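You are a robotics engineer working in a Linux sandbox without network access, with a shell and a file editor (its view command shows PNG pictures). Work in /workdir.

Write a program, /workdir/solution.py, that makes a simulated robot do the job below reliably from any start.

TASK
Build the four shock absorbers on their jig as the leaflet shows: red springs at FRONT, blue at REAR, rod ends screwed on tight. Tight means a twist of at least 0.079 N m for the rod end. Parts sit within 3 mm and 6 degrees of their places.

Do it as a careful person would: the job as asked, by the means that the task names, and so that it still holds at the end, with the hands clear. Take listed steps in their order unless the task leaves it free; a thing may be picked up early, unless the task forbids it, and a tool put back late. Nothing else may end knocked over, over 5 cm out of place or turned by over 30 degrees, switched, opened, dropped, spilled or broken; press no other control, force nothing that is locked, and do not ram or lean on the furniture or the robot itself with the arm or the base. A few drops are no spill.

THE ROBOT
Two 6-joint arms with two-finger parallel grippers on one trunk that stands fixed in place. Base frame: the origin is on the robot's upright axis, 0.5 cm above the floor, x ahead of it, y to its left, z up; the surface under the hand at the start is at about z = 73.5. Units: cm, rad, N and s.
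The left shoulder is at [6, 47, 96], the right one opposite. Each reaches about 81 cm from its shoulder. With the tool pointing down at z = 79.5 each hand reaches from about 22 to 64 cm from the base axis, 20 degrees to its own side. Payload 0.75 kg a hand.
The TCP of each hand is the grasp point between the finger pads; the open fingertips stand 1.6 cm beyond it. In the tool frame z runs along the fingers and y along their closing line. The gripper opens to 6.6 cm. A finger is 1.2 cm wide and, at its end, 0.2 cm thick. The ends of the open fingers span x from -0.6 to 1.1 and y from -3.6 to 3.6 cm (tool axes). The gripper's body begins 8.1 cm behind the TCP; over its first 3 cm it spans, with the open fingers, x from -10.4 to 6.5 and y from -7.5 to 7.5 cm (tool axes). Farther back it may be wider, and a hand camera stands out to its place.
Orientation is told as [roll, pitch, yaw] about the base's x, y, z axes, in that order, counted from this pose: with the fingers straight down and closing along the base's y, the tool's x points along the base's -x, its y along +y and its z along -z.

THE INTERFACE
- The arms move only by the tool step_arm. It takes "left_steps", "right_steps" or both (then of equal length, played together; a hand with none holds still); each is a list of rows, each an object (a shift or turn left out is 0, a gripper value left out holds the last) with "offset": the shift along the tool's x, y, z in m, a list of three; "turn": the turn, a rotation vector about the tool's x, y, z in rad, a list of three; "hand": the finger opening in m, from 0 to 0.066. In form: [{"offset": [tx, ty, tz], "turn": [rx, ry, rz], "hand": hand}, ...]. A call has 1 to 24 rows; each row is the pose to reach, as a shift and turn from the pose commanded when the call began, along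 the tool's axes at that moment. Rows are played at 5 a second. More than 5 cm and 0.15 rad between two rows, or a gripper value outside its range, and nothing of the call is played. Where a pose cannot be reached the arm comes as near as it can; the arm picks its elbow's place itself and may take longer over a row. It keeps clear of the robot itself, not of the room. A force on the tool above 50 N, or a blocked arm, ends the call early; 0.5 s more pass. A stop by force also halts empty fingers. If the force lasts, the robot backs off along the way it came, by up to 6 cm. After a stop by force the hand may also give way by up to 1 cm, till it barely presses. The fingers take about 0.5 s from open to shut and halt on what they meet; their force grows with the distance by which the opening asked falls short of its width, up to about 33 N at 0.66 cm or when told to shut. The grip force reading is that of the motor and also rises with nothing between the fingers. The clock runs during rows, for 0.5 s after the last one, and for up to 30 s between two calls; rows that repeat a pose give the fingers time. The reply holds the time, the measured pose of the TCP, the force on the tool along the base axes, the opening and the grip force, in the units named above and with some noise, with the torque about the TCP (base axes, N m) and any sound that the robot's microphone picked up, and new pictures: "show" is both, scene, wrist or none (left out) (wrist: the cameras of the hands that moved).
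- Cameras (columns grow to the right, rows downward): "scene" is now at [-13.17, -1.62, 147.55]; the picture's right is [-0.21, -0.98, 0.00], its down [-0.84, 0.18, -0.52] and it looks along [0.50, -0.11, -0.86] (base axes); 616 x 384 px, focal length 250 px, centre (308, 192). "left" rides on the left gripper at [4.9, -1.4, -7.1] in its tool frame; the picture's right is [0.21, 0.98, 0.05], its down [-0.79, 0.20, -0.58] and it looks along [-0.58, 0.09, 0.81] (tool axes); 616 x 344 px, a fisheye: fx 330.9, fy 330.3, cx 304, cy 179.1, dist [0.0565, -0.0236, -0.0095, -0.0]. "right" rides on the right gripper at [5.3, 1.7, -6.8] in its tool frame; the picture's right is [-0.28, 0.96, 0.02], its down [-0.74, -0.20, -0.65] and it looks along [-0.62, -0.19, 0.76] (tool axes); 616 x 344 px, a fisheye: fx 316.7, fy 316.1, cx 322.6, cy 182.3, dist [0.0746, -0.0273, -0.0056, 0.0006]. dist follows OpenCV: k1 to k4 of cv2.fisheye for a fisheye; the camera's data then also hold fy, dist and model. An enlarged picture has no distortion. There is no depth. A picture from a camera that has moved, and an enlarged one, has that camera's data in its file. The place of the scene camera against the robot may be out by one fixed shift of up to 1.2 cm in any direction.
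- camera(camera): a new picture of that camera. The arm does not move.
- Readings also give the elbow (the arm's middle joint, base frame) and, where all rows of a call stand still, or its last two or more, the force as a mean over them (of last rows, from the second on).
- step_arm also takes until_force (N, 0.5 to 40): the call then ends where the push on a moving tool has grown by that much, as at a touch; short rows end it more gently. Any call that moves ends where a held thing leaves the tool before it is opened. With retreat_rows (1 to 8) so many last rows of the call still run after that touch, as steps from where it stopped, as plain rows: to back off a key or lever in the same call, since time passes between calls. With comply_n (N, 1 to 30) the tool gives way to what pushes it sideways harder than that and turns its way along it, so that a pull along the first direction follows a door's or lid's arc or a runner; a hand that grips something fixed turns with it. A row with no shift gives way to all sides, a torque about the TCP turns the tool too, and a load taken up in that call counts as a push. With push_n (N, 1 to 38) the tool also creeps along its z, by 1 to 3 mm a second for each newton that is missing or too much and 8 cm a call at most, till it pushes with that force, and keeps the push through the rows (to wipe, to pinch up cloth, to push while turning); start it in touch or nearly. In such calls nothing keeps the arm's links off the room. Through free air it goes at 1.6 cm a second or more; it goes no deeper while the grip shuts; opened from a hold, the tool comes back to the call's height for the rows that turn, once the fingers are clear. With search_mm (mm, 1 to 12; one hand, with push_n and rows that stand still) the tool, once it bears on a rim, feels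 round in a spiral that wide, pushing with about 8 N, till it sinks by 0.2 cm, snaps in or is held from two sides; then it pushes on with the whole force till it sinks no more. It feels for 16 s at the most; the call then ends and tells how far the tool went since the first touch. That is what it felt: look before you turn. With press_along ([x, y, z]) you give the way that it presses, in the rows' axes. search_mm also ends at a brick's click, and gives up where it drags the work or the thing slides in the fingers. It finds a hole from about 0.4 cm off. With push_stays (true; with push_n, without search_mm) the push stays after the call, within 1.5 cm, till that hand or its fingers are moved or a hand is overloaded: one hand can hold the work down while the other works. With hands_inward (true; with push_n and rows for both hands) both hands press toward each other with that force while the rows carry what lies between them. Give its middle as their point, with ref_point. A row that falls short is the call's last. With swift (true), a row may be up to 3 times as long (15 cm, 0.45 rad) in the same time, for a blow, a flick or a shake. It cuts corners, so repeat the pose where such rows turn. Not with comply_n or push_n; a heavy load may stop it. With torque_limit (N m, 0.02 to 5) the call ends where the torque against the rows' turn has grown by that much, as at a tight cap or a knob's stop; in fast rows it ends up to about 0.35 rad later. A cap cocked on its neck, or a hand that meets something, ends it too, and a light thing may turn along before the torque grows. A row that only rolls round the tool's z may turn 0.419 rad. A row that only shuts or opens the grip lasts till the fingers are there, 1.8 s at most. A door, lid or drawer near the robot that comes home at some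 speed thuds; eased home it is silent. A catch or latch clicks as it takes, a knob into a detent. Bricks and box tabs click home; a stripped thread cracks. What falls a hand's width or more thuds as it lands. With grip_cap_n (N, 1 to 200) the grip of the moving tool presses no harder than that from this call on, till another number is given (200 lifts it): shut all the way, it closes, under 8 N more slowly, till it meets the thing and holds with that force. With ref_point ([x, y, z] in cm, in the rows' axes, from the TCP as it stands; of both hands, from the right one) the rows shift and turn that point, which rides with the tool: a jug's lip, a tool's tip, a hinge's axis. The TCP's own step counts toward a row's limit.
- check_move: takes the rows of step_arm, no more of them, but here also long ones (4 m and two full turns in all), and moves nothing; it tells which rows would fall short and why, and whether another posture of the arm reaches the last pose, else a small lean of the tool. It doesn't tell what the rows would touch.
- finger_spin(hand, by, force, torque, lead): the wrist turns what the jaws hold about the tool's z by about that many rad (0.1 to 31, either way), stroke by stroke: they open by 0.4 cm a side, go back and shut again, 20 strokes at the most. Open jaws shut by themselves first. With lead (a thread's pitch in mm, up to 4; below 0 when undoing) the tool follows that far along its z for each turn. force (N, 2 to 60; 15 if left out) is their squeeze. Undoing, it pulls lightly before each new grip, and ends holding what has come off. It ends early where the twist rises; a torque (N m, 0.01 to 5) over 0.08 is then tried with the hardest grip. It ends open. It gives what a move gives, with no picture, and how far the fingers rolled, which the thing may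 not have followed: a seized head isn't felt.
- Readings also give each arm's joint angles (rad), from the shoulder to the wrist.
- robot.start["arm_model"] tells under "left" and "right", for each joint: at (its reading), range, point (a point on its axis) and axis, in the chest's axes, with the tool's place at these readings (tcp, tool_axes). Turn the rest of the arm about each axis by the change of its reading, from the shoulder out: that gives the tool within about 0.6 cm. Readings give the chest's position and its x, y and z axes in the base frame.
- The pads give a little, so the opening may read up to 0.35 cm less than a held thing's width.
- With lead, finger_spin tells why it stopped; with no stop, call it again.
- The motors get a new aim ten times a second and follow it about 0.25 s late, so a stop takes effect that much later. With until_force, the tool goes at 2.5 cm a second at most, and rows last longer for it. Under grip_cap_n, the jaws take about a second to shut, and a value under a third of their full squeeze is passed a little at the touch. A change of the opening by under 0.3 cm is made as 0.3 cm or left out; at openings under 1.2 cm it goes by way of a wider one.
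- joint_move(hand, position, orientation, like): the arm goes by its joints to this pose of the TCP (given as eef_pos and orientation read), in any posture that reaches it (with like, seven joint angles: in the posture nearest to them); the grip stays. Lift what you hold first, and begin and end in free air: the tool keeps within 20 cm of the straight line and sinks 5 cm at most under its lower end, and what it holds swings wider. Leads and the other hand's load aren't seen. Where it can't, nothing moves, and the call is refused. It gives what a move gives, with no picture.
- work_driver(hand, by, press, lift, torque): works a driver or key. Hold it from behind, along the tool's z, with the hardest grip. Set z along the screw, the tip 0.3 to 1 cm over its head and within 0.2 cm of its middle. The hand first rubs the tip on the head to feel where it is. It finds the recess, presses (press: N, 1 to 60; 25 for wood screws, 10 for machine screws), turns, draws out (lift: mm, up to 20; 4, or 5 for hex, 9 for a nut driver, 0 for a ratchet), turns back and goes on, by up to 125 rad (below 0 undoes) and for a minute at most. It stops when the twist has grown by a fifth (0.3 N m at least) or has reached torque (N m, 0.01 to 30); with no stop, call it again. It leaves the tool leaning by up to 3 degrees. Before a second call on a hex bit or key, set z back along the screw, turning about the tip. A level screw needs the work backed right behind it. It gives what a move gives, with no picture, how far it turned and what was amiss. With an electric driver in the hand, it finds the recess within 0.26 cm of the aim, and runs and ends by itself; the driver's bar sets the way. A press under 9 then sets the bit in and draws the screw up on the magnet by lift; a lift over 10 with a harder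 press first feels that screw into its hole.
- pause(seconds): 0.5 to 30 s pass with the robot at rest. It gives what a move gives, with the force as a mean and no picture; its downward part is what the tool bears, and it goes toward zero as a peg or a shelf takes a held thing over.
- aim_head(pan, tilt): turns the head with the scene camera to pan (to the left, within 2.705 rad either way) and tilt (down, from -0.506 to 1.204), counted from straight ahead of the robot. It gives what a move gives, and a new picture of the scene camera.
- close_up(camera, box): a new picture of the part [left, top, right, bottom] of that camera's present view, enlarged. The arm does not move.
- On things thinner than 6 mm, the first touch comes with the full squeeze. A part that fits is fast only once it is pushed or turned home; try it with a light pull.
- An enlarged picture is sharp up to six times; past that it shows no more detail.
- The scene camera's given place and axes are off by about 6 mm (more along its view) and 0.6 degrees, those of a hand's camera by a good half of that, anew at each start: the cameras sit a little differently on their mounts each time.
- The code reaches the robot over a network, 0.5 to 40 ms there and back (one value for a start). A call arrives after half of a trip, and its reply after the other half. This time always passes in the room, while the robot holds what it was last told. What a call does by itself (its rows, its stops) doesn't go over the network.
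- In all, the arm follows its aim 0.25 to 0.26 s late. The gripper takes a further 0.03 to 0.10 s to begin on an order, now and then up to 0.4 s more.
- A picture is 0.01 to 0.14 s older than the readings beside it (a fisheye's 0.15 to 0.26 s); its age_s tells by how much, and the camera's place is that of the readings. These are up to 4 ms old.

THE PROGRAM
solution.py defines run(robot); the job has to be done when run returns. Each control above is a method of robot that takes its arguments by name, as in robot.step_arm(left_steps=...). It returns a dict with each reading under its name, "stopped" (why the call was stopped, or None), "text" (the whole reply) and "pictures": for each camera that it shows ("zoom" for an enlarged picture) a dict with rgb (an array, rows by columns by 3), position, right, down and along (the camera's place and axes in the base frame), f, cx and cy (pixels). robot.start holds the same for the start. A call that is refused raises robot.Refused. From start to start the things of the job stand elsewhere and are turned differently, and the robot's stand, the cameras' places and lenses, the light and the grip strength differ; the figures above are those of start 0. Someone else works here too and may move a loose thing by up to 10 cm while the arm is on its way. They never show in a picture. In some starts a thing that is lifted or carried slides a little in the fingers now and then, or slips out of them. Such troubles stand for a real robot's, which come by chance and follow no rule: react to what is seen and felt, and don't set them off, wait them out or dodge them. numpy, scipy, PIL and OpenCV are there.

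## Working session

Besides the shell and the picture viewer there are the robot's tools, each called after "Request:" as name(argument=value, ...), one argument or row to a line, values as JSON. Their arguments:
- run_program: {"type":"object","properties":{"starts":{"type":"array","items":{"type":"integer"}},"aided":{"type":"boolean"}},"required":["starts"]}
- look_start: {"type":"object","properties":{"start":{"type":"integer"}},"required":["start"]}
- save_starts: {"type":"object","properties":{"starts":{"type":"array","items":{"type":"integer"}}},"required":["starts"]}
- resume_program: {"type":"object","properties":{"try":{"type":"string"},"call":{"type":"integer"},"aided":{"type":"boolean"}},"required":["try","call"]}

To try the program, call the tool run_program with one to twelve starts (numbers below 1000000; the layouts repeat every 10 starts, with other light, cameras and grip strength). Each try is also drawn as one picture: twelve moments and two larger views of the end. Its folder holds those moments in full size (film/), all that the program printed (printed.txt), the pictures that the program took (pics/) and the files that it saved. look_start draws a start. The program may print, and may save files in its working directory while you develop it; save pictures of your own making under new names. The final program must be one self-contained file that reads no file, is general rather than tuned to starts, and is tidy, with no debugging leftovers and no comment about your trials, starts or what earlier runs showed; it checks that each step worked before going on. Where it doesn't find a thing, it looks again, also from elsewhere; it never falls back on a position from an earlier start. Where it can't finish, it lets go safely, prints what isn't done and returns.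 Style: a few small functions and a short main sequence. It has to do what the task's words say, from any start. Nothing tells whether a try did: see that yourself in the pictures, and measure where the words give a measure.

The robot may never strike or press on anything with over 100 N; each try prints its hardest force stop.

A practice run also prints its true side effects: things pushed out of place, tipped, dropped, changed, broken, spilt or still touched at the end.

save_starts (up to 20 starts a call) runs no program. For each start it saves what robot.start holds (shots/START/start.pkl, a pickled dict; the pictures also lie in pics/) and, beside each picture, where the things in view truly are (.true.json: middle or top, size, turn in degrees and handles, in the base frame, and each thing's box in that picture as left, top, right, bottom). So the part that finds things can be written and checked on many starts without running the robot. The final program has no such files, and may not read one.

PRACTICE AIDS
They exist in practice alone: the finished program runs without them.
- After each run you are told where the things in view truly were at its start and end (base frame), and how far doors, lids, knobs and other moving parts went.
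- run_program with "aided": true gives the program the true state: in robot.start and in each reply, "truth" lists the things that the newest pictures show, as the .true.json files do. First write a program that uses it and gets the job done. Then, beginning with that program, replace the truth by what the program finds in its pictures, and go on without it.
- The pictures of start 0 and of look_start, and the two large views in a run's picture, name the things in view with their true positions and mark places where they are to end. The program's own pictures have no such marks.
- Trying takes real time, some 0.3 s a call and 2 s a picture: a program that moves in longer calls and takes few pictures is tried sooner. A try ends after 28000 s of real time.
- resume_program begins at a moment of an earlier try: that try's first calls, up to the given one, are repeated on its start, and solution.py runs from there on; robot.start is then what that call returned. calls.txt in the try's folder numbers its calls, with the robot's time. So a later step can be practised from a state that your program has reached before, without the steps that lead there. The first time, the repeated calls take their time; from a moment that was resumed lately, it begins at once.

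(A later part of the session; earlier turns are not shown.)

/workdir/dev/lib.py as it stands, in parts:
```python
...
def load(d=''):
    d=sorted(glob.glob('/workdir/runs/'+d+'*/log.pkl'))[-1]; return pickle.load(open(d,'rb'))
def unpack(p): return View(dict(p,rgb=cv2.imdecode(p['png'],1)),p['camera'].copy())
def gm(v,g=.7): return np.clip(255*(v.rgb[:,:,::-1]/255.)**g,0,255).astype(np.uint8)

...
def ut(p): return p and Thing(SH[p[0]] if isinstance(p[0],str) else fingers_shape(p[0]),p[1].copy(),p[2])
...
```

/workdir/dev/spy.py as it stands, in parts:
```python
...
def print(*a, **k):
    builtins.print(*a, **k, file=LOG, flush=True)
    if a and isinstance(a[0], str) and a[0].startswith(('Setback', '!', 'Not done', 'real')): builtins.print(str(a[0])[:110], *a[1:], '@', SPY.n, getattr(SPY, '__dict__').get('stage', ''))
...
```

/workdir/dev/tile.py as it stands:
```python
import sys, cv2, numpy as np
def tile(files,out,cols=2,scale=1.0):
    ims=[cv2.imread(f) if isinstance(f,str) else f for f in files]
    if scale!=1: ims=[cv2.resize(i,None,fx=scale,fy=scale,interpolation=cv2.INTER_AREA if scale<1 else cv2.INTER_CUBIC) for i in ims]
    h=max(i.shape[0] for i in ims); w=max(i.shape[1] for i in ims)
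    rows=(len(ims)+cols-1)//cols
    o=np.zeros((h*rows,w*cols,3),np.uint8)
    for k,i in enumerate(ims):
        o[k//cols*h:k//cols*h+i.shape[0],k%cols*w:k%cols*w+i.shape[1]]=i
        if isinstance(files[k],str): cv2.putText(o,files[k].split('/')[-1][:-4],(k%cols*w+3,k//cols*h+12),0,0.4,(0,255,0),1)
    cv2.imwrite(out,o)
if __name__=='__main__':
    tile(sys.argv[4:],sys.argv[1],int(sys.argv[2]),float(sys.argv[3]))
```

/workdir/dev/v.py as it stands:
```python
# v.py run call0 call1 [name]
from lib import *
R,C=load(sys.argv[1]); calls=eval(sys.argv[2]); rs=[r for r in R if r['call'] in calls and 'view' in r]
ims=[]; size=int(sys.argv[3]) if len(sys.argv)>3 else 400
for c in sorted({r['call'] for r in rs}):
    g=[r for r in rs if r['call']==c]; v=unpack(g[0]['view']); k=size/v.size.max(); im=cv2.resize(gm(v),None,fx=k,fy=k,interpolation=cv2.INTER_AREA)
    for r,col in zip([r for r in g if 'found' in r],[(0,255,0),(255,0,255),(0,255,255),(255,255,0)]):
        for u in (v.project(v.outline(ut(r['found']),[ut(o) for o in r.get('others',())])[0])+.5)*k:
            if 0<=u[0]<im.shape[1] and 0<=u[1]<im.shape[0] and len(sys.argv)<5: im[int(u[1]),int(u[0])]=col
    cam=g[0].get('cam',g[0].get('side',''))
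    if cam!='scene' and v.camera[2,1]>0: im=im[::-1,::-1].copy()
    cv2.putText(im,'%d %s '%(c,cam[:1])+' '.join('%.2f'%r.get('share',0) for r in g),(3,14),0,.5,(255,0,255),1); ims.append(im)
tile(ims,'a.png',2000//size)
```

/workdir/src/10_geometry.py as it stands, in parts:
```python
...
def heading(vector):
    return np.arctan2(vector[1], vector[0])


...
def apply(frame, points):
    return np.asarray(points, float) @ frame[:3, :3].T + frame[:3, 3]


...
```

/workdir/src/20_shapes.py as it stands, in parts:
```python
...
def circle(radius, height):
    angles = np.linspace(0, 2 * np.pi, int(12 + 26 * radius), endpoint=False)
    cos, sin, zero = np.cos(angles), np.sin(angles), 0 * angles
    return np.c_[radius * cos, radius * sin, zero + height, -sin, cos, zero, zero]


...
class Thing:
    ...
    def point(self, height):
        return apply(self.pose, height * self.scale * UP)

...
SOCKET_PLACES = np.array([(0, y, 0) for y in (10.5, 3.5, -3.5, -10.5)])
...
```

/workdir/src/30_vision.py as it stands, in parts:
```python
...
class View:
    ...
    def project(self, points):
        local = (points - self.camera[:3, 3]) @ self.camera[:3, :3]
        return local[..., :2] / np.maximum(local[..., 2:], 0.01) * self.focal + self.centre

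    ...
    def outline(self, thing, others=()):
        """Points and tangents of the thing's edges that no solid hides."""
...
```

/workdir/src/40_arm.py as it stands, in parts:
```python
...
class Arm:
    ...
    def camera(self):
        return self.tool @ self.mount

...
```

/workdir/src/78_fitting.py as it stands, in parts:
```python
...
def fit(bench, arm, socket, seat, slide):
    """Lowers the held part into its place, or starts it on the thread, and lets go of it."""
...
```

Request:
run_program(
  starts=[0,3,5,9],
)

```text
start 0: the program ran to its end; ended at 405 s after 319 calls; force stops 0; side effects: sk damper2 is still touched; picture: runs/028_start0/film.png
truly, at the start (base frame, cm): damper middle [47.3, 25.5, 79.4], turned 67.0 degrees; preload collar middle [50.8, -29.9, 73.9], turned -118.0 degrees; red coil spring middle [66.0, 10.4, 76.3], turned -104.0 degrees; yellow spring cup middle [36.0, 5.9, 74.1], turned 35.0 degrees; damper middle [53.2, 23.4, 79.4], turned 37.0 degrees; preload collar middle [47.2, -23.9, 73.9], turned -77.0 degrees; red coil spring middle [65.3, 3.4, 76.3], turned -83.0 degrees; yellow spring cup middle [63.4, -8.1, 74.1], turned 149.0 degrees; damper middle [45.1, 19.6, 79.4], turned -139.0 degrees; preload collar middle [65.8, -20.1, 73.9], turned 155.0 degrees; blue coil spring middle [67.6, 25.9, 76.3], turned -9.0 degrees; yellow spring cup middle [27.6, -3.5, 74.1], turned 3.0 degrees; damper middle [51.0, 17.5, 79.4], turned -157.0 degrees; preload collar middle [39.6, -43.6, 73.9], turned -175.0 degrees; blue coil spring middle [60.1, -3.8, 76.3], turned -87.0 degrees; yellow spring cup middle [55.1, -9.8, 74.1], turned -50.0 degrees
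truly, at the end (base frame, cm): damper middle [48.6, -0.4, 79.6], turned 86.0 degrees; preload collar middle [50.8, -29.9, 73.9], turned -118.0 degrees; red coil spring middle [66.0, 10.4, 76.3], turned -104.0 degrees; yellow spring cup middle [36.0, 5.9, 74.1], turned 35.0 degrees; damper middle [47.9, -7.3, 79.6], turned 84.0 degrees; preload collar middle [47.2, -23.9, 73.9], turned -77.0 degrees; red coil spring middle [65.3, 3.4, 76.3], turned -83.0 degrees; yellow spring cup middle [63.4, -8.1, 74.1], turned 149.0 degrees; damper middle [20.5, 64.4, 100.5], turned -9.0 degrees; preload collar middle [65.8, -20.1, 73.9], turned 155.0 degrees; blue coil spring middle [67.6, 25.9, 76.3], turned -9.0 degrees; yellow spring cup middle [27.6, -3.5, 74.1], turned 3.0 degrees; damper middle [49.3, 6.4, 79.6], turned -98.0 degrees; preload collar middle [39.6, -43.6, 73.9], turned -175.0 degrees; blue coil spring middle [60.1, -3.8, 76.3], turned -87.0 degrees; yellow spring cup middle [55.1, -9.8, 74.1], turned -50.0 degrees
Setback: the damper is not in the left hand @ 257 damper 3 try 0
Setback: no damper can be picked up @ 273 damper 3 try 1
Setback: no damper can be picked up @ 286 damper 3 try 2
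Setback: no damper can be picked up @ 299 damper 3 try 3
Setback: no damper can be picked up @ 312 damper 3 try 4
! Traceback (most recent call last):
  File "solution.py", line 1750, in run
    try: main(SPY)
         ~~~~^^^^^
  File "solution.py", line 1757, in main
    for shape,k in STEPS: persist(b,shape,k)
                          ~~~~~~~^^^^^^^^^^^
  File "solution.py", line 1687, in persist
    raise Setback(f"no {shape.name} could be fitted")
<run_path>.Setback: no damper could be fitted
 @ 312 damper 3 try 4
real time 435 cpu 154 sim 404 @ 312 damper 3 try 4

start 3: the program ran to its end; ended at 698 s after 604 calls; force stops 0; side effects: the hand isn't clear of sk end2; picture: runs/028_start3/film.png
truly, at the start (base frame, cm): damper middle [35.1, 21.8, 79.7], turned 126.0 degrees; preload collar middle [36.0, -1.6, 74.5], turned -165.0 degrees; red coil spring middle [63.6, 25.4, 76.8], turned -84.0 degrees; yellow spring cup middle [42.9, -22.1, 74.6], turned 166.0 degrees; damper middle [41.1, 22.1, 79.7], turned -24.0 degrees; preload collar middle [59.7, -14.4, 74.5], turned -46.0 degrees; red coil spring middle [53.3, 10.3, 76.8], turned -111.0 degrees; yellow spring cup middle [43.5, -46.3, 74.6], turned -37.0 degrees; damper middle [35.5, 15.8, 79.7], turned 122.0 degrees; preload collar middle [31.1, -10.7, 74.5], turned -107.0 degrees; blue coil spring middle [61.9, 5.0, 76.8], turned 48.0 degrees; yellow spring cup middle [63.7, -23.1, 74.6], turned 131.0 degrees; damper middle [41.5, 16.1, 79.7], turned 158.0 degrees; preload collar middle [65.4, -11.2, 74.5], turned 126.0 degrees; blue coil spring middle [53.3, 19.6, 76.8], turned -92.0 degrees; yellow spring cup middle [40.4, -9.1, 74.6], turned -82.0 degrees
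truly, at the end (base frame, cm): damper middle [47.0, -12.3, 79.9], turned 90.0 degrees; preload collar middle [36.0, -1.6, 74.5], turned -165.0 degrees; red coil spring middle [63.6, 25.4, 76.8], turned -84.0 degrees; yellow spring cup middle [42.9, -22.1, 74.6], turned 166.0 degrees; damper middle [47.3, 0.8, 79.9], turned 87.0 degrees; preload collar middle [59.7, -14.4, 74.5], turned -46.0 degrees; red coil spring middle [53.3, 10.3, 76.8], turned -111.0 degrees; yellow spring cup middle [43.5, -46.3, 74.6], turned -37.0 degrees; damper middle [47.1, -5.7, 79.9], turned 88.0 degrees; preload collar middle [31.1, -10.7, 74.5], turned -107.0 degrees; blue coil spring middle [61.9, 5.0, 76.8], turned 48.0 degrees; yellow spring cup middle [63.7, -23.1, 74.6], turned 131.0 degrees; damper middle [47.5, 7.3, 79.9], turned -92.0 degrees; preload collar middle [65.4, -11.2, 74.5], turned 126.0 degrees; blue coil spring middle [53.3, 19.6, 76.8], turned -92.0 degrees; yellow spring cup middle [40.4, -9.1, 74.6], turned -82.0 degrees
Setback: the damper does not go in @ 364 ready damper 3
Setback: the damper does not go in @ 439 ready damper 3
Setback: the damper does not go in @ 514 ready damper 3
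Setback: the right arm finds no free way @ 590 collar 1 try 0
Setback: the right arm cannot reach that far @ 593 collar 1 try 1
Setback: the right arm cannot reach that far @ 596 collar 1 try 2
Setback: the right arm cannot reach that far @ 599 collar 1 try 3
Setback: the right arm cannot reach that far @ 602 collar 1 try 4
! Traceback (most recent call last):
  File "solution.py", line 1750, in run
    try: main(SPY)
         ~~~~^^^^^
  File "solution.py", line 1757, in main
    for shape,k in STEPS: persist(b,shape,k)
                          ~~~~~~~^^^^^^^^^^^
  File "solution.py", line 1687, in persist
    raise Setback(f"no {shape.name} could be fitted")
<run_path>.Setback: no collar could be fitted
 @ 602 collar 1 try 4
real time 674 cpu 98 sim 698 @ 602 collar 1 try 4

start 5: the program ran to its end; ended at 1007 s after 1008 calls; force stops 0; side effects: none; picture: runs/028_start5/film.png
truly, at the start (base frame, cm): damper middle [37.8, 18.1, 79.3], turned -91.0 degrees; preload collar middle [61.2, -32.0, 73.8], turned -27.0 degrees; red coil spring middle [52.8, 29.6, 76.3], turned -86.0 degrees; yellow spring cup middle [28.6, -37.2, 74.0], turned -180.0 degrees; damper middle [43.8, 20.0, 79.3], turned 12.0 degrees; preload collar middle [59.2, -22.4, 73.8], turned 172.0 degrees; red coil spring middle [60.0, 19.4, 76.3], turned -73.0 degrees; yellow spring cup middle [56.8, -45.5, 74.0], turned 34.0 degrees; damper middle [39.7, 12.0, 79.3], turned -165.0 degrees; preload collar middle [61.7, -13.2, 73.8], turned -34.0 degrees; blue coil spring middle [63.1, -4.6, 76.3], turned -110.0 degrees; yellow spring cup middle [33.2, -23.6, 74.0], turned 32.0 degrees; damper middle [45.8, 14.0, 79.3], turned -60.0 degrees; preload collar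 middle [25.7, -31.5, 73.8], turned 140.0 degrees; blue coil spring middle [51.5, 18.4, 76.3], turned -102.0 degrees; yellow spring cup middle [60.2, -36.7, 74.0], turned -134.0 degrees
truly, at the end (base frame, cm): damper middle [49.7, -9.4, 79.5], turned -92.0 degrees; preload collar middle [49.7, -9.3, 76.9], turned 1.0 degrees; red coil spring middle [50.3, 4.5, 80.3], turned 179.0 degrees; yellow spring cup middle [49.7, -9.3, 83.4], turned -91.0 degrees; damper middle [50.3, 4.6, 79.5], turned 88.0 degrees; preload collar middle [50.3, 4.6, 76.9], turned 112.0 degrees; red coil spring middle [50.0, -2.4, 80.3], turned -170.0 degrees; yellow spring cup middle [49.5, -16.4, 83.4], turned -12.0 degrees; damper middle [50.0, -2.4, 79.5], turned -92.0 degrees; preload collar middle [50.0, -2.4, 76.9], turned -81.0 degrees; blue coil spring middle [49.5, -16.4, 80.3], turned -94.0 degrees; yellow spring cup middle [49.9, -2.4, 83.4], turned 66.0 degrees; damper middle [49.5, -16.4, 79.5], turned -92.0 degrees; blue coil spring middle [49.7, -9.3, 80.3], turned -118.0 degrees; yellow spring cup middle [50.3, 4.6, 83.4], turned -180.0 degrees; bleeding block middle [41.8, 15.9, 74.3], turned -72.0 degrees
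Setback: the red spring is not where it was expected @ 439 red spring 1 try 0
Setback: the red spring is not where it was expected @ 501 red spring 0 try 0
Setback: the red spring is not where it was expected @ 527 red spring 0 try 1
Setback: the red spring is not where it was expected @ 551 red spring 0 try 2
Setback: the right arm cannot reach that far @ 919 screw 1
Setback: the rod end is not where it was expected @ 942 screw 1
Setback: the right arm cannot reach that far @ 963 screw 1
Setback: the rod end is not where it was expected @ 986 screw 1
Setback: the right arm cannot reach that far @ 1007 screw 1
! Traceback (most recent call last):
  File "solution.py", line 1750, in run
    try: main(SPY)
         ~~~~^^^^^
  File "solution.py", line 1757, in main
    for shape,k in STEPS: persist(b,shape,k)
                          ~~~~~~~^^^^^^^^^^^
  File "solution.py", line 1687, in persist
    raise Setback(f"no {shape.name} could be fitted")
<run_path>.Setback: no rod end could be fitted
 @ 1007 screw 1
real time 900 cpu 128 sim 1006 @ 1007 screw 1

start 9: the program ran to its end; ended at 1327 s after 1191 calls; force stops 0; side effects: the hand isn't clear of sk end2; picture: runs/028_start9/film.png
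truly, at the start (base frame, cm): damper middle [42.5, 29.2, 79.2], turned -36.0 degrees; preload collar middle [34.5, -35.6, 73.6], turned -155.0 degrees; red coil spring middle [71.9, 17.6, 76.1], turned 79.0 degrees; yellow spring cup middle [39.5, 1.7, 73.8], turned 130.0 degrees; damper middle [48.3, 26.7, 79.2], turned -113.0 degrees; preload collar middle [37.5, -4.7, 73.6], turned -65.0 degrees; red coil spring middle [56.3, 18.0, 76.1], turned -113.0 degrees; yellow spring cup middle [56.8, -42.1, 73.8], turned 103.0 degrees; damper middle [39.9, 23.3, 79.2], turned -6.0 degrees; preload collar middle [60.1, -33.8, 73.6], turned 158.0 degrees; blue coil spring middle [56.8, 6.8, 76.1], turned -19.0 degrees; yellow spring cup middle [57.1, -14.7, 73.8], turned -171.0 degrees; damper middle [45.8, 20.8, 79.2], turned -5.0 degrees; preload collar middle [37.6, -14.1, 73.6], turned -85.0 degrees; blue coil spring middle [62.7, 43.0, 76.1], turned -112.0 degrees; yellow spring cup middle [62.0, -21.5, 73.8], turned 153.0 degrees
truly, at the end (base frame, cm): damper middle [50.2, 3.4, 79.4], turned -93.0 degrees; preload collar middle [49.9, -10.6, 76.7], turned 85.0 degrees; red coil spring middle [50.2, 10.3, 80.1], turned 49.0 degrees; yellow spring cup middle [50.2, 3.4, 83.2], turned 88.0 degrees; damper middle [50.1, -3.6, 79.4], turned -91.0 degrees; preload collar middle [50.2, 3.4, 76.7], turned -95.0 degrees; red coil spring middle [50.3, 3.4, 80.1], turned -114.0 degrees; yellow spring cup middle [49.9, -10.6, 83.2], turned -167.0 degrees; damper middle [50.0, -10.6, 79.4], turned -90.0 degrees; preload collar middle [50.1, -3.6, 76.7], turned -116.0 degrees; blue coil spring middle [49.9, -10.6, 80.1], turned -131.0 degrees; yellow spring cup middle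 [50.1, -3.6, 83.2], turned 147.0 degrees; damper middle [50.2, 10.4, 79.4], turned 89.0 degrees; preload collar middle [50.2, 10.3, 76.7], turned -57.0 degrees; blue coil spring middle [50.1, -3.6, 80.1], turned -79.0 degrees; yellow spring cup middle [50.3, 10.3, 83.2], turned -161.0 degrees
Setback: the right arm was stopped: stopped in row 8 (right hand): the held thing left the tool; the commanded @ 1118 screw 2
Setback: the rod end is not where it was expected @ 1147 screw 2
Setback: the rod end is not where it was expected @ 1175 screw 2
Setback: the right arm cannot reach that far @ 1178 rod end 2 try 3
Setback: the right arm cannot reach that far @ 1181 rod end 2 try 4
! Traceback (most recent call last):
  File "solution.py", line 1750, in run
    try: main(SPY)
         ~~~~^^^^^
  File "solution.py", line 1757, in main
    for shape,k in STEPS: persist(b,shape,k)
                          ~~~~~~~^^^^^^^^^^^
  File "solution.py", line 1687, in persist
    raise Setback(f"no {shape.name} could be fitted")
<run_path>.Setback: no rod end could be fitted
 @ 1181 rod end 2 try 4
real time 1263 cpu 124 sim 1327 @ 1181 rod end 2 try 4
```

```bash
cd /workdir/runs; ls 028_start0; grep -v "^  File\|^    [a-z~^]\|^      *[~^]\|^Traceback\|^$\|^<run" 028_start0/log.txt | cut -c1-170 | head -70
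```

```text
calls.txt
film
film.png
log.pkl
log.txt
pics
printed.txt
solution.py
jig [47.84 -4.12 74.25] 0.981 [6, 6] 0.54
-- damper 1 try 0 call 62 t 63
strip [ 32.41 -29.76  73.68] [0.68 0.48 0.47 0.48 0.43 0.31 0.32 0.31]
fetch damper 0.76
take left damper [45. 34.] 6.3 [46.99 25.2  79.23] off [ 0.05 -0.03 -0.26] miss [ 0.01 -0.01  0.07] 1.81 83
  plan left 1 inf 1.03
  hand over 1.28
take right damper [165.  60.] 2.9 [33.53 -3.64 88.24] off [-0.06  0.22 -0.21] miss [-0.07  0.01  0.08] 1.81 108
  plan right 1 0.21 1.03
-- ready damper 1 call 111 t 126
  peck [ 0.18  0.24 -0.1 ]
  wiggle [-0.01  0.14 -0.72]
  down 0 [0.05 0.16 0.21]
seat damper 1 [ 0.16 -0.03 -0.03] 0.58 139
-- damper 2 try 0 call 139 t 162
fetch damper 1.67
take left damper [45. 34.] 6.3 [52.9  22.99 79.26] off [ 0.07 -0.05 -0.23] miss [-0.06  0.02  0.08] 1.81 153
  plan left 2 3.12 1.03
  hand over 1.39
take right damper [135.  60.] 2.9 [32.56 -3.37 88.41] off [-0.07  0.14 -0.13] miss [0.04 0.01 0.05] 1.81 180
  plan right 2 0.12 1.03
-- ready damper 2 call 183 t 229
  peck [-0.04  0.02 -0.81]
  down 0 [0.03 0.04 0.2 ]
seat damper 2 [ 0.05 -0.1  -0.01] 0.61 211
-- damper 0 try 0 call 211 t 261
fetch damper 0.06
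take left damper [75. 26.] 6.3 [50.7  17.08 79.23] off [ 0.07 -0.08 -0.26] miss [ 0.02 -0.07  0.03] 1.81 221
  plan left 0 0.12 1.03
-- ready damper 0 call 229 t 285
  peck [-0.04  0.01 -0.81]
  down 0 [ 0.06 -0.05  0.24]
seat damper 0 [-0.07 -0.11  0.07] 0.73 247
-- damper 3 try 0 call 247 t 302
fetch damper 2.28
take left damper [90. 52.] 6.3 [44.82 19.29 79.28] off [ 0.07 -0.06 -0.2 ] miss [-0.04  0.03 -0.07] 1.81 256
Setback: the damper is not in the left hand
-- damper 3 try 1 call 257 t 320
fetch damper inf
Setback: no damper can be picked up
-- damper 3 try 2 call 273 t 328
fetch damper inf
Setback: no damper can be picked up
-- damper 3 try 3 call 286 t 354
fetch damper inf
Setback: no damper can be picked up
-- damper 3 try 4 call 299 t 379
fetch damper inf
Setback: no damper can be picked up
! Traceback (most recent call last):
real time 435 cpu 154 sim 404
```

View /workdir/runs/028_start0/film.png

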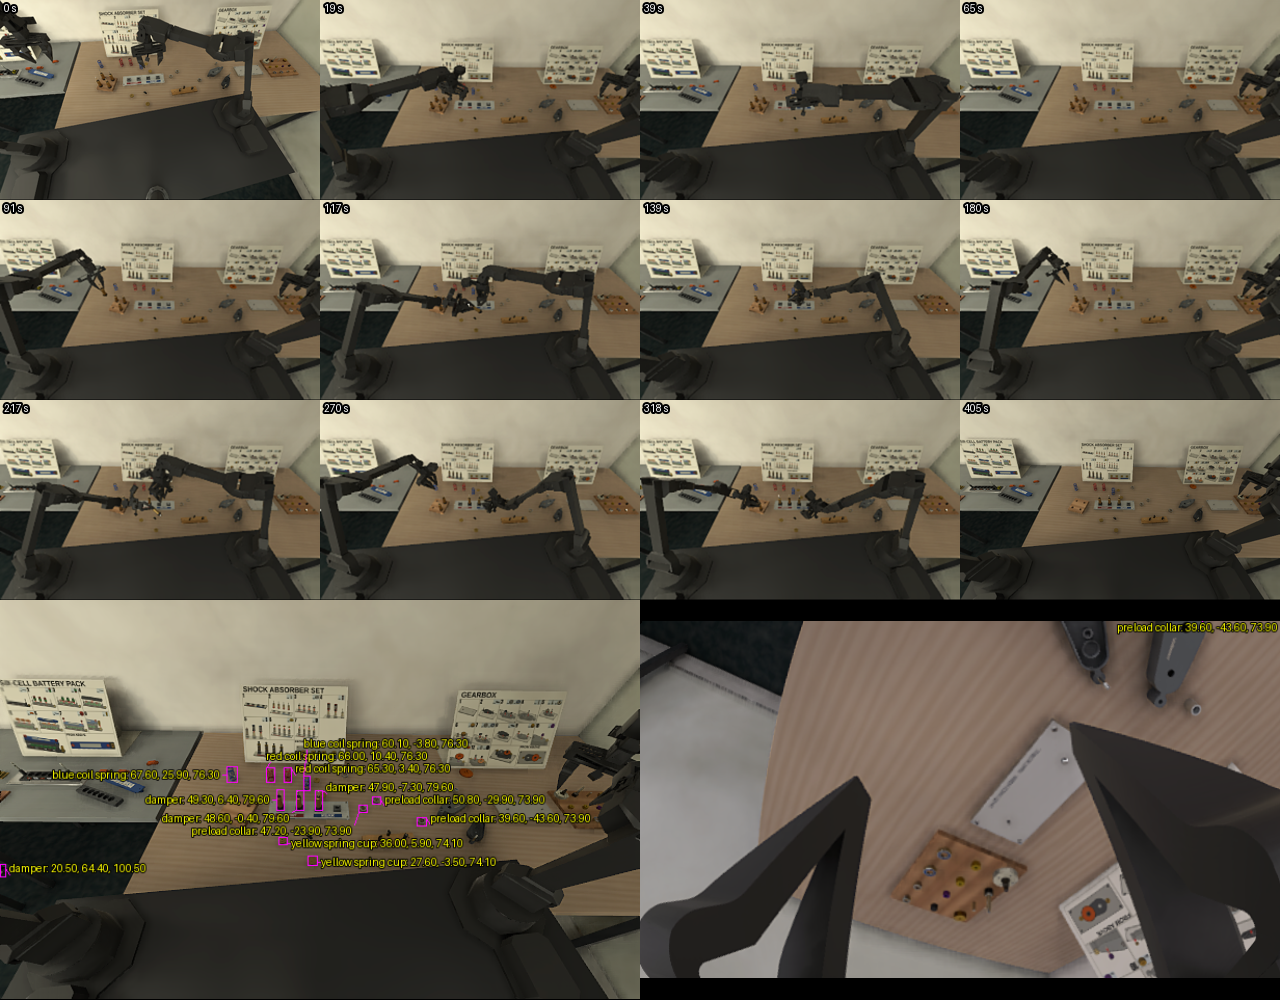

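```bash
cd /workdir/dev; cat > lg <<'E'
#!/bin/sh
# lg run [from-pattern] [lines]
grep -v '^  File\|^    [a-z_]*[a-z_][a-z_.(]\|^  *[~^][~^]\|^Traceback\|^$\|^<run' /workdir/runs/$1*/log.txt | sed -n "/${2:-jig}/,\$p" | sed 's/  */ /g;s/\[ /[/g;s/ \]/]/g;s/0\././g' | cut -c1-170 | head -${3:-40}
E
chmod +x lg; cat > c.py <<'E'
# c.py run from to
from lib import *
R,C=load(sys.argv[1])
for n,name,kw,r in C:
    if int(sys.argv[2])<=n<=int(sys.argv[3]):
        s=kw.get('hand') or next((k[:-6] for k in kw if k.endswith('_steps')),None)
        if s is None: print(n,name,round(r['clock'],1),r.get('left_width'),r.get('right_width')); continue
        extra=[l for l in r['text'].split('\n') if not any(l.startswith(k) for k in ('clock','left_','right_','chest','head'))]
        print(n,name[:5],s[0],len(kw.get(s+'_steps',())),round(r['clock'],1),r[s+'_eef_pos'],'w',r[s+'_width'],r[s+'_grip_force'],'F',r[s+'_force'],r[s+'_ft_torque'][2],' '.join(extra)[:int(sys.argv[4]) if len(sys.argv)>4 else 60])
E
python3 c.py 028_start0 252 262 200; python3 v.py 028_start0 'range(248,258)'; ./lg 028_start3 "damper 3 try 0" 45
```

```text
253 step_ l 7 315.3 [45.86, 22.17, 83.41] w 3.21 0.0 F [-9.5, 2.4, 3.7] -0.29 left joints allow a turn about the tool's z of: [0.698, -5.236]
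255 step_ l 6 317.1 [45.65, 20.21, 81.77] w 3.21 0.1 F [-9.5, 3.6, 4.7] -0.23 left joints allow a turn about the tool's z of: [0.698, -5.236]
256 step_ l 2 318.3 [45.75, 20.19, 81.75] w 1.81 32.7 F [-10.9, 4.2, 4.5] -0.17 left joints allow a turn about the tool's z of: [0.698, -5.236]
257 step_ l 6 320.1 [45.73, 20.17, 84.78] w 0.23 32.4 F [2.4, -0.7, -7.6] 0.25 left joints allow a turn about the tool's z of: [0.873, -5.236]
258 pause 321.1 0.23 6.59
259 pause 322.1 0.23 6.59
260 joint l 0 324.8 [22.91, 66.86, 103.76] w 0.23 33.4 F [0.4, 1.1, -7.7] 0.0 
261 joint r 0 326.5 [47.81, -43.73, 93.3] w 6.59 0.2 F [1.3, 0.8, -7.9] -0.08 
262 joint r 0 328.3 [24.11, -67.08, 104.2] w 6.59 0.0 F [1.8, -1.4, -6.1] 0.0 
-- damper 3 try 0 call 256 t 289
fetch damper .61
take right damper [255. 49.] 6.3 [34.82 21.7 79.83] off [.16 .04 -.12] miss [-.08 . .09] 1.73 267
 plan right 3 .12 1.03
-- ready damper 3 call 276 t 321
 r [.03 -.26 1.32] .4 [-. -.] l [.08 -.19 1.31] .58 [-1. .] => [.08 -.2 1.31] 285
 r [-.07 -.08 .27] .49 [-. -.] l [.1 -.08 .2] .45 [-1. -.] => [. -. .23] 289
 peck [.29 .27 -.14]
 wiggle [.34 .27 -.15]
 r [-.05 -.2 -.09] .5 [2. 3.] l [.13 -.23 -.16] .45 [2. 3.] => [.01 -.13 -.12] 293
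 r [.02 .02 .42] .37 [-. .] l [.02 .16 .42] .52 [-2. -.] => [.1 .1 .39] 298
 peck [.21 .25 -.15]
 wiggle [.32 .22 -.15]
 r [-.05 -.18 -.09] .39 [2. 2.] l [.11 -.19 -.15] .46 [1. 2.] => [.02 -.11 -.12] 302
 r [.11 .03 .3] .36 [-. -.] l [-.02 .07 .35] .5 [-1. .] => [.07 -.01 .32] 306
 peck [.15 .15 -.12]
 wiggle [.13 .04 -.14]
 r [-.07 -.2 -.09] .33 [2. 2.] l [.1 -.18 -.14] .44 [. 1.] => [.01 -.11 -.11] 310
 r [-.67 .23 .17] .25 [-1. -1.] l [.2 -.03 .25] .45 [-2. -1.] => [.12 .03 .28] 314
 peck [.11 .08 -.14]
 wiggle [.11 .06 -.16]
 r [.09 .12 -.17] .34 [-. -.] l [.14 -.1 -.14] .45 [-2. -.] => [-. .02 -.08] 318
 r [-.79 .19 .3] .24 [-. -.] l [.15 -.04 .31] .47 [-1. -.] => [.06 .03 .34] 321
 peck [.1 -.05 -.13]
 wiggle [.09 -.02 -.15]
 r [.11 .15 -.17] .36 [-1. -1.] l [.14 -.11 -.14] .45 [-2. -.] => [-.02 .01 -.08] 325
 r [-.94 .22 .28] .25 [. .] l [-.04 -. .32] .44 [-1. .] => [-.11 .06 .35] 329
 peck [-.01 .13 .03]
 wiggle [.04 -.06 -.14]
 r [.09 .13 -.17] .38 [-1. -1.] l [.14 -.11 -.13] .43 [-2. -.] => [-.01 .01 -.08] 333
 r [.06 .05 .3] .28 [-. .] l [.14 -.1 .32] .47 [-1. .] => [.07 -.04 .35] 336
 peck [.08 -.08 -.11]
 wiggle [.04 -.12 -.13]
 r [-.06 -.11 -.11] .35 [-. -1.] l [.1 -.12 -.13] .46 [-2. -1.] => [.01 -.05 -.09] 340
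 r [-.73 .24 .22] .25 [-1. -1.] l [.08 .05 .27] .46 [-2. -1.] => [.02 .09 .29] 344
 peck [.07 -.06 -.09]
 wiggle [-.06 -.1 -.14]
 r [-.01 .04 -.11] .35 [-3. -3.] l [.14 -.05 -.15] .46 [-4. -2.] => [.01 .05 -.1] 348
 r [-.09 -.08 .38] .32 [-. -.] l [-.11 .05 .4] .51 [-1. -.] => [-.03 -.02 .37] 351
 peck [.04 .01 -.11]
 wiggle [-.06 -.12 -.14]
 r [-.04 -.08 -.09] .4 [-1. -1.] l [.13 -.11 -.14] .46 [-2. -1.] => [.01 -.02 -.1] 355
 r [-.13 -.12 .21] .38 [-. -.] l [.04 -.18 .16] .45 [-1. .] => [-.09 -.08 .2] 360
 peck [.01 -.06 -.1]
 wiggle [-.08 -.12 -.14]
```

View /workdir/dev/a.png

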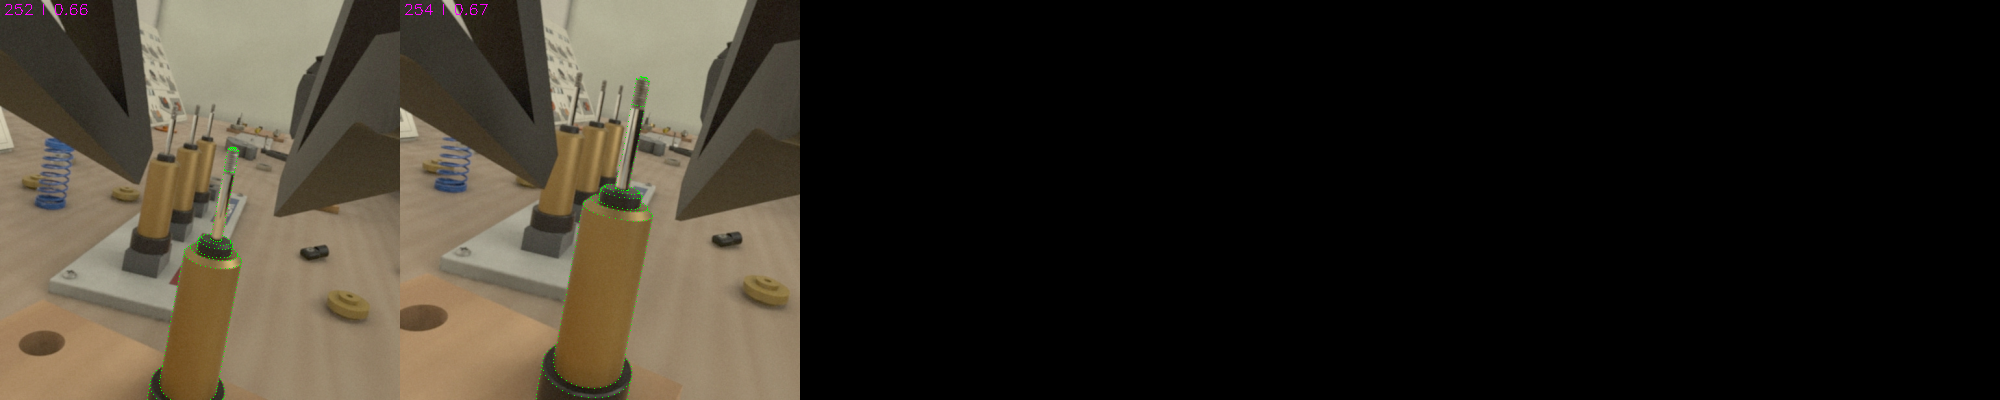

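```bash
cd /workdir/dev; sed -i "s/tile(ims,'a.png',2000\/\/size)/tile(ims,'a.png',min(len(ims),2000\/\/size))/" v.py; python3 v.py 028_start3 '[*range(268,277),288,289,324,325,355]' 480; ./lg 028_start3 "damper 3 try 3" 45 | tail -22
```

```text
 r [.93 .2 -.34] .0 [. -.] l [.47 .34 .17] .47 [. .] => [.43 .39 .19] 565
 r [-.52 .27 -.31] .0 [-. -.] l [.05 -.1 .24] .45 [. .] => [-.01 -.04 .27] 568
 peck [. -.14 -.42]
 r [-.28 .16 -.82] .36 [-. -1.] l [.01 -.06 -.42] .45 [-1. -1.] => [-.21 .18 -.36] 571
 r [. -.04 -.39] .0 [-. -.] l [.03 -.13 .11] .46 [. -1.] => [-.01 -.09 .13] 576
 peck [-.01 -.08 -.5]
 r [.04 -.19 -.86] .33 [-1. -1.] l [.01 -.07 -.5] .43 [-1. -1.] => [.09 -.15 -.55] 579
 down 0 [.15 -.09 .16]
seat damper 3 [.16 -.12 -.05] .65 583
-- collar 1 try 0 call 583 t 674
 narrow way right -.61 590
Setback: the right arm finds no free way
-- collar 1 try 1 call 590 t 684
Setback: the right arm cannot reach that far
-- collar 1 try 2 call 593 t 688
Setback: the right arm cannot reach that far
-- collar 1 try 3 call 596 t 692
Setback: the right arm cannot reach that far
-- collar 1 try 4 call 599 t 695
Setback: the right arm cannot reach that far
! Traceback (most recent call last):
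real time 674 cpu 98 sim 698
```

View /workdir/dev/a.png

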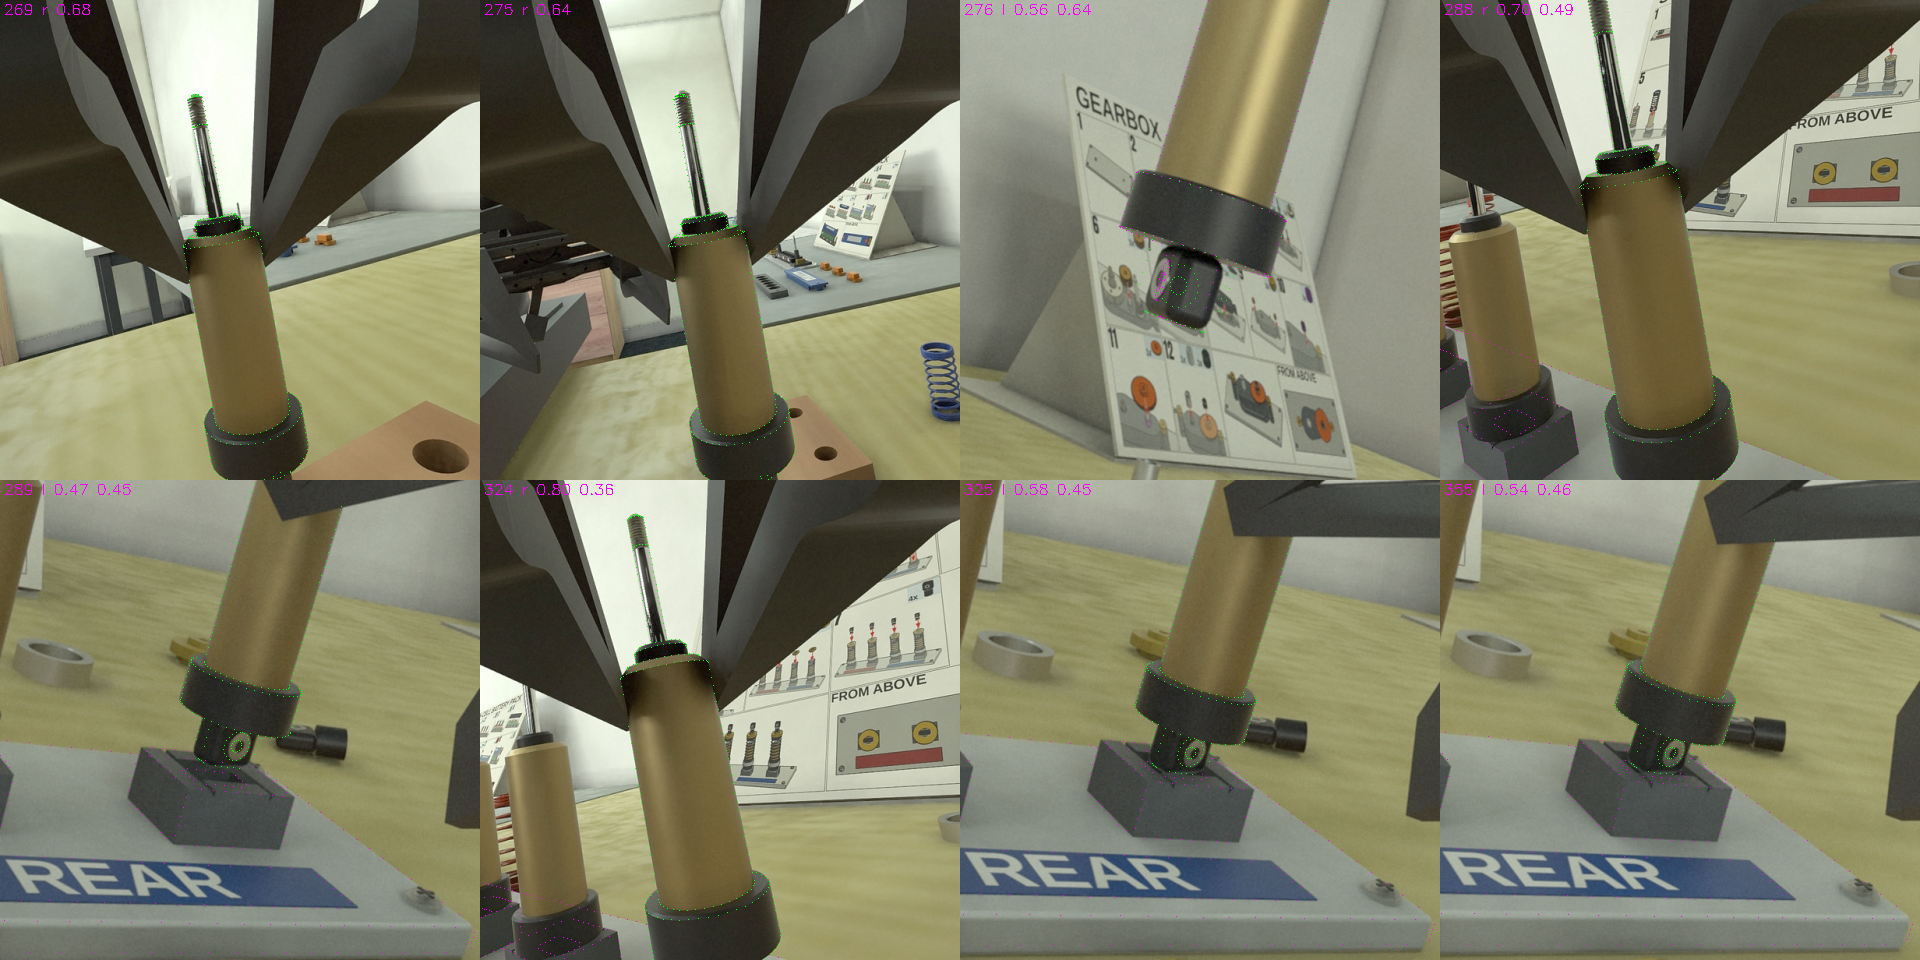

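```bash
cd /workdir/dev; cat > t2.py <<'E'
from lib import *
R,C=load('028_start3')
ims=[]
for c in (289,325,355,579):
    g=[r for r in R if r['call']==c and r['tag']=='find']; v=unpack(g[0]['view']); h=ut(g[0]['found']); j=ut(g[1]['found']); o=[ut(x) for x in g[0]['others']]
    h2,s=v.fit(h,o,6,(.1,.1,.1,.05,.05,.3),h.point(1))
    print(c,np.degrees([heading((inv(j.pose)@x.pose)[:,0]) for x in (ut(g[0]['thing']),h,h2)]),s,apply(inv(j.pose),v.camera[:3,3])-SOCKET_PLACES[3]*j.scale,apply(inv(j.pose),h2.point(0))-SOCKET_PLACES[3]*j.scale)
    u=v.project(h.point(0)).astype(int); im=cv2.resize(gm(v,.5)[::1][u[1]-80:u[1]+80,u[0]-100:u[0]+100],None,fx=4,fy=4,interpolation=cv2.INTER_CUBIC)
    for t,col in ((h2,(0,255,0)),(j,(255,0,255))):
        for p in (v.project(v.outline(t,[h2])[0])-u+(100,80)+.5)*4: cv2.circle(im,(int(p[0]),int(p[1])),1,col,-1)
    ims.append(im[::-1,::-1].copy())
tile(ims,'a.png',2)
E
timeout 100 python3 t2.py
```

```text
289 [ 90.039  90.064 106.434] 0.654754976200437 [-16.808  12.653   7.621] [ 0.057 -0.065  1.414]
325 [ 89.84   89.732 107.899] 0.6864017500306743 [-16.785  12.646   7.654] [ 0.054 -0.062  1.067]
355 [ 90.319  90.284 107.065] 0.692784244925108 [-16.804  12.623   7.652] [ 0.037 -0.061  1.07 ]
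579 [90.445 90.401 96.832] 0.6595946783589128 [-14.687  14.963   7.856] [ 0.011 -0.062  0.721]
```

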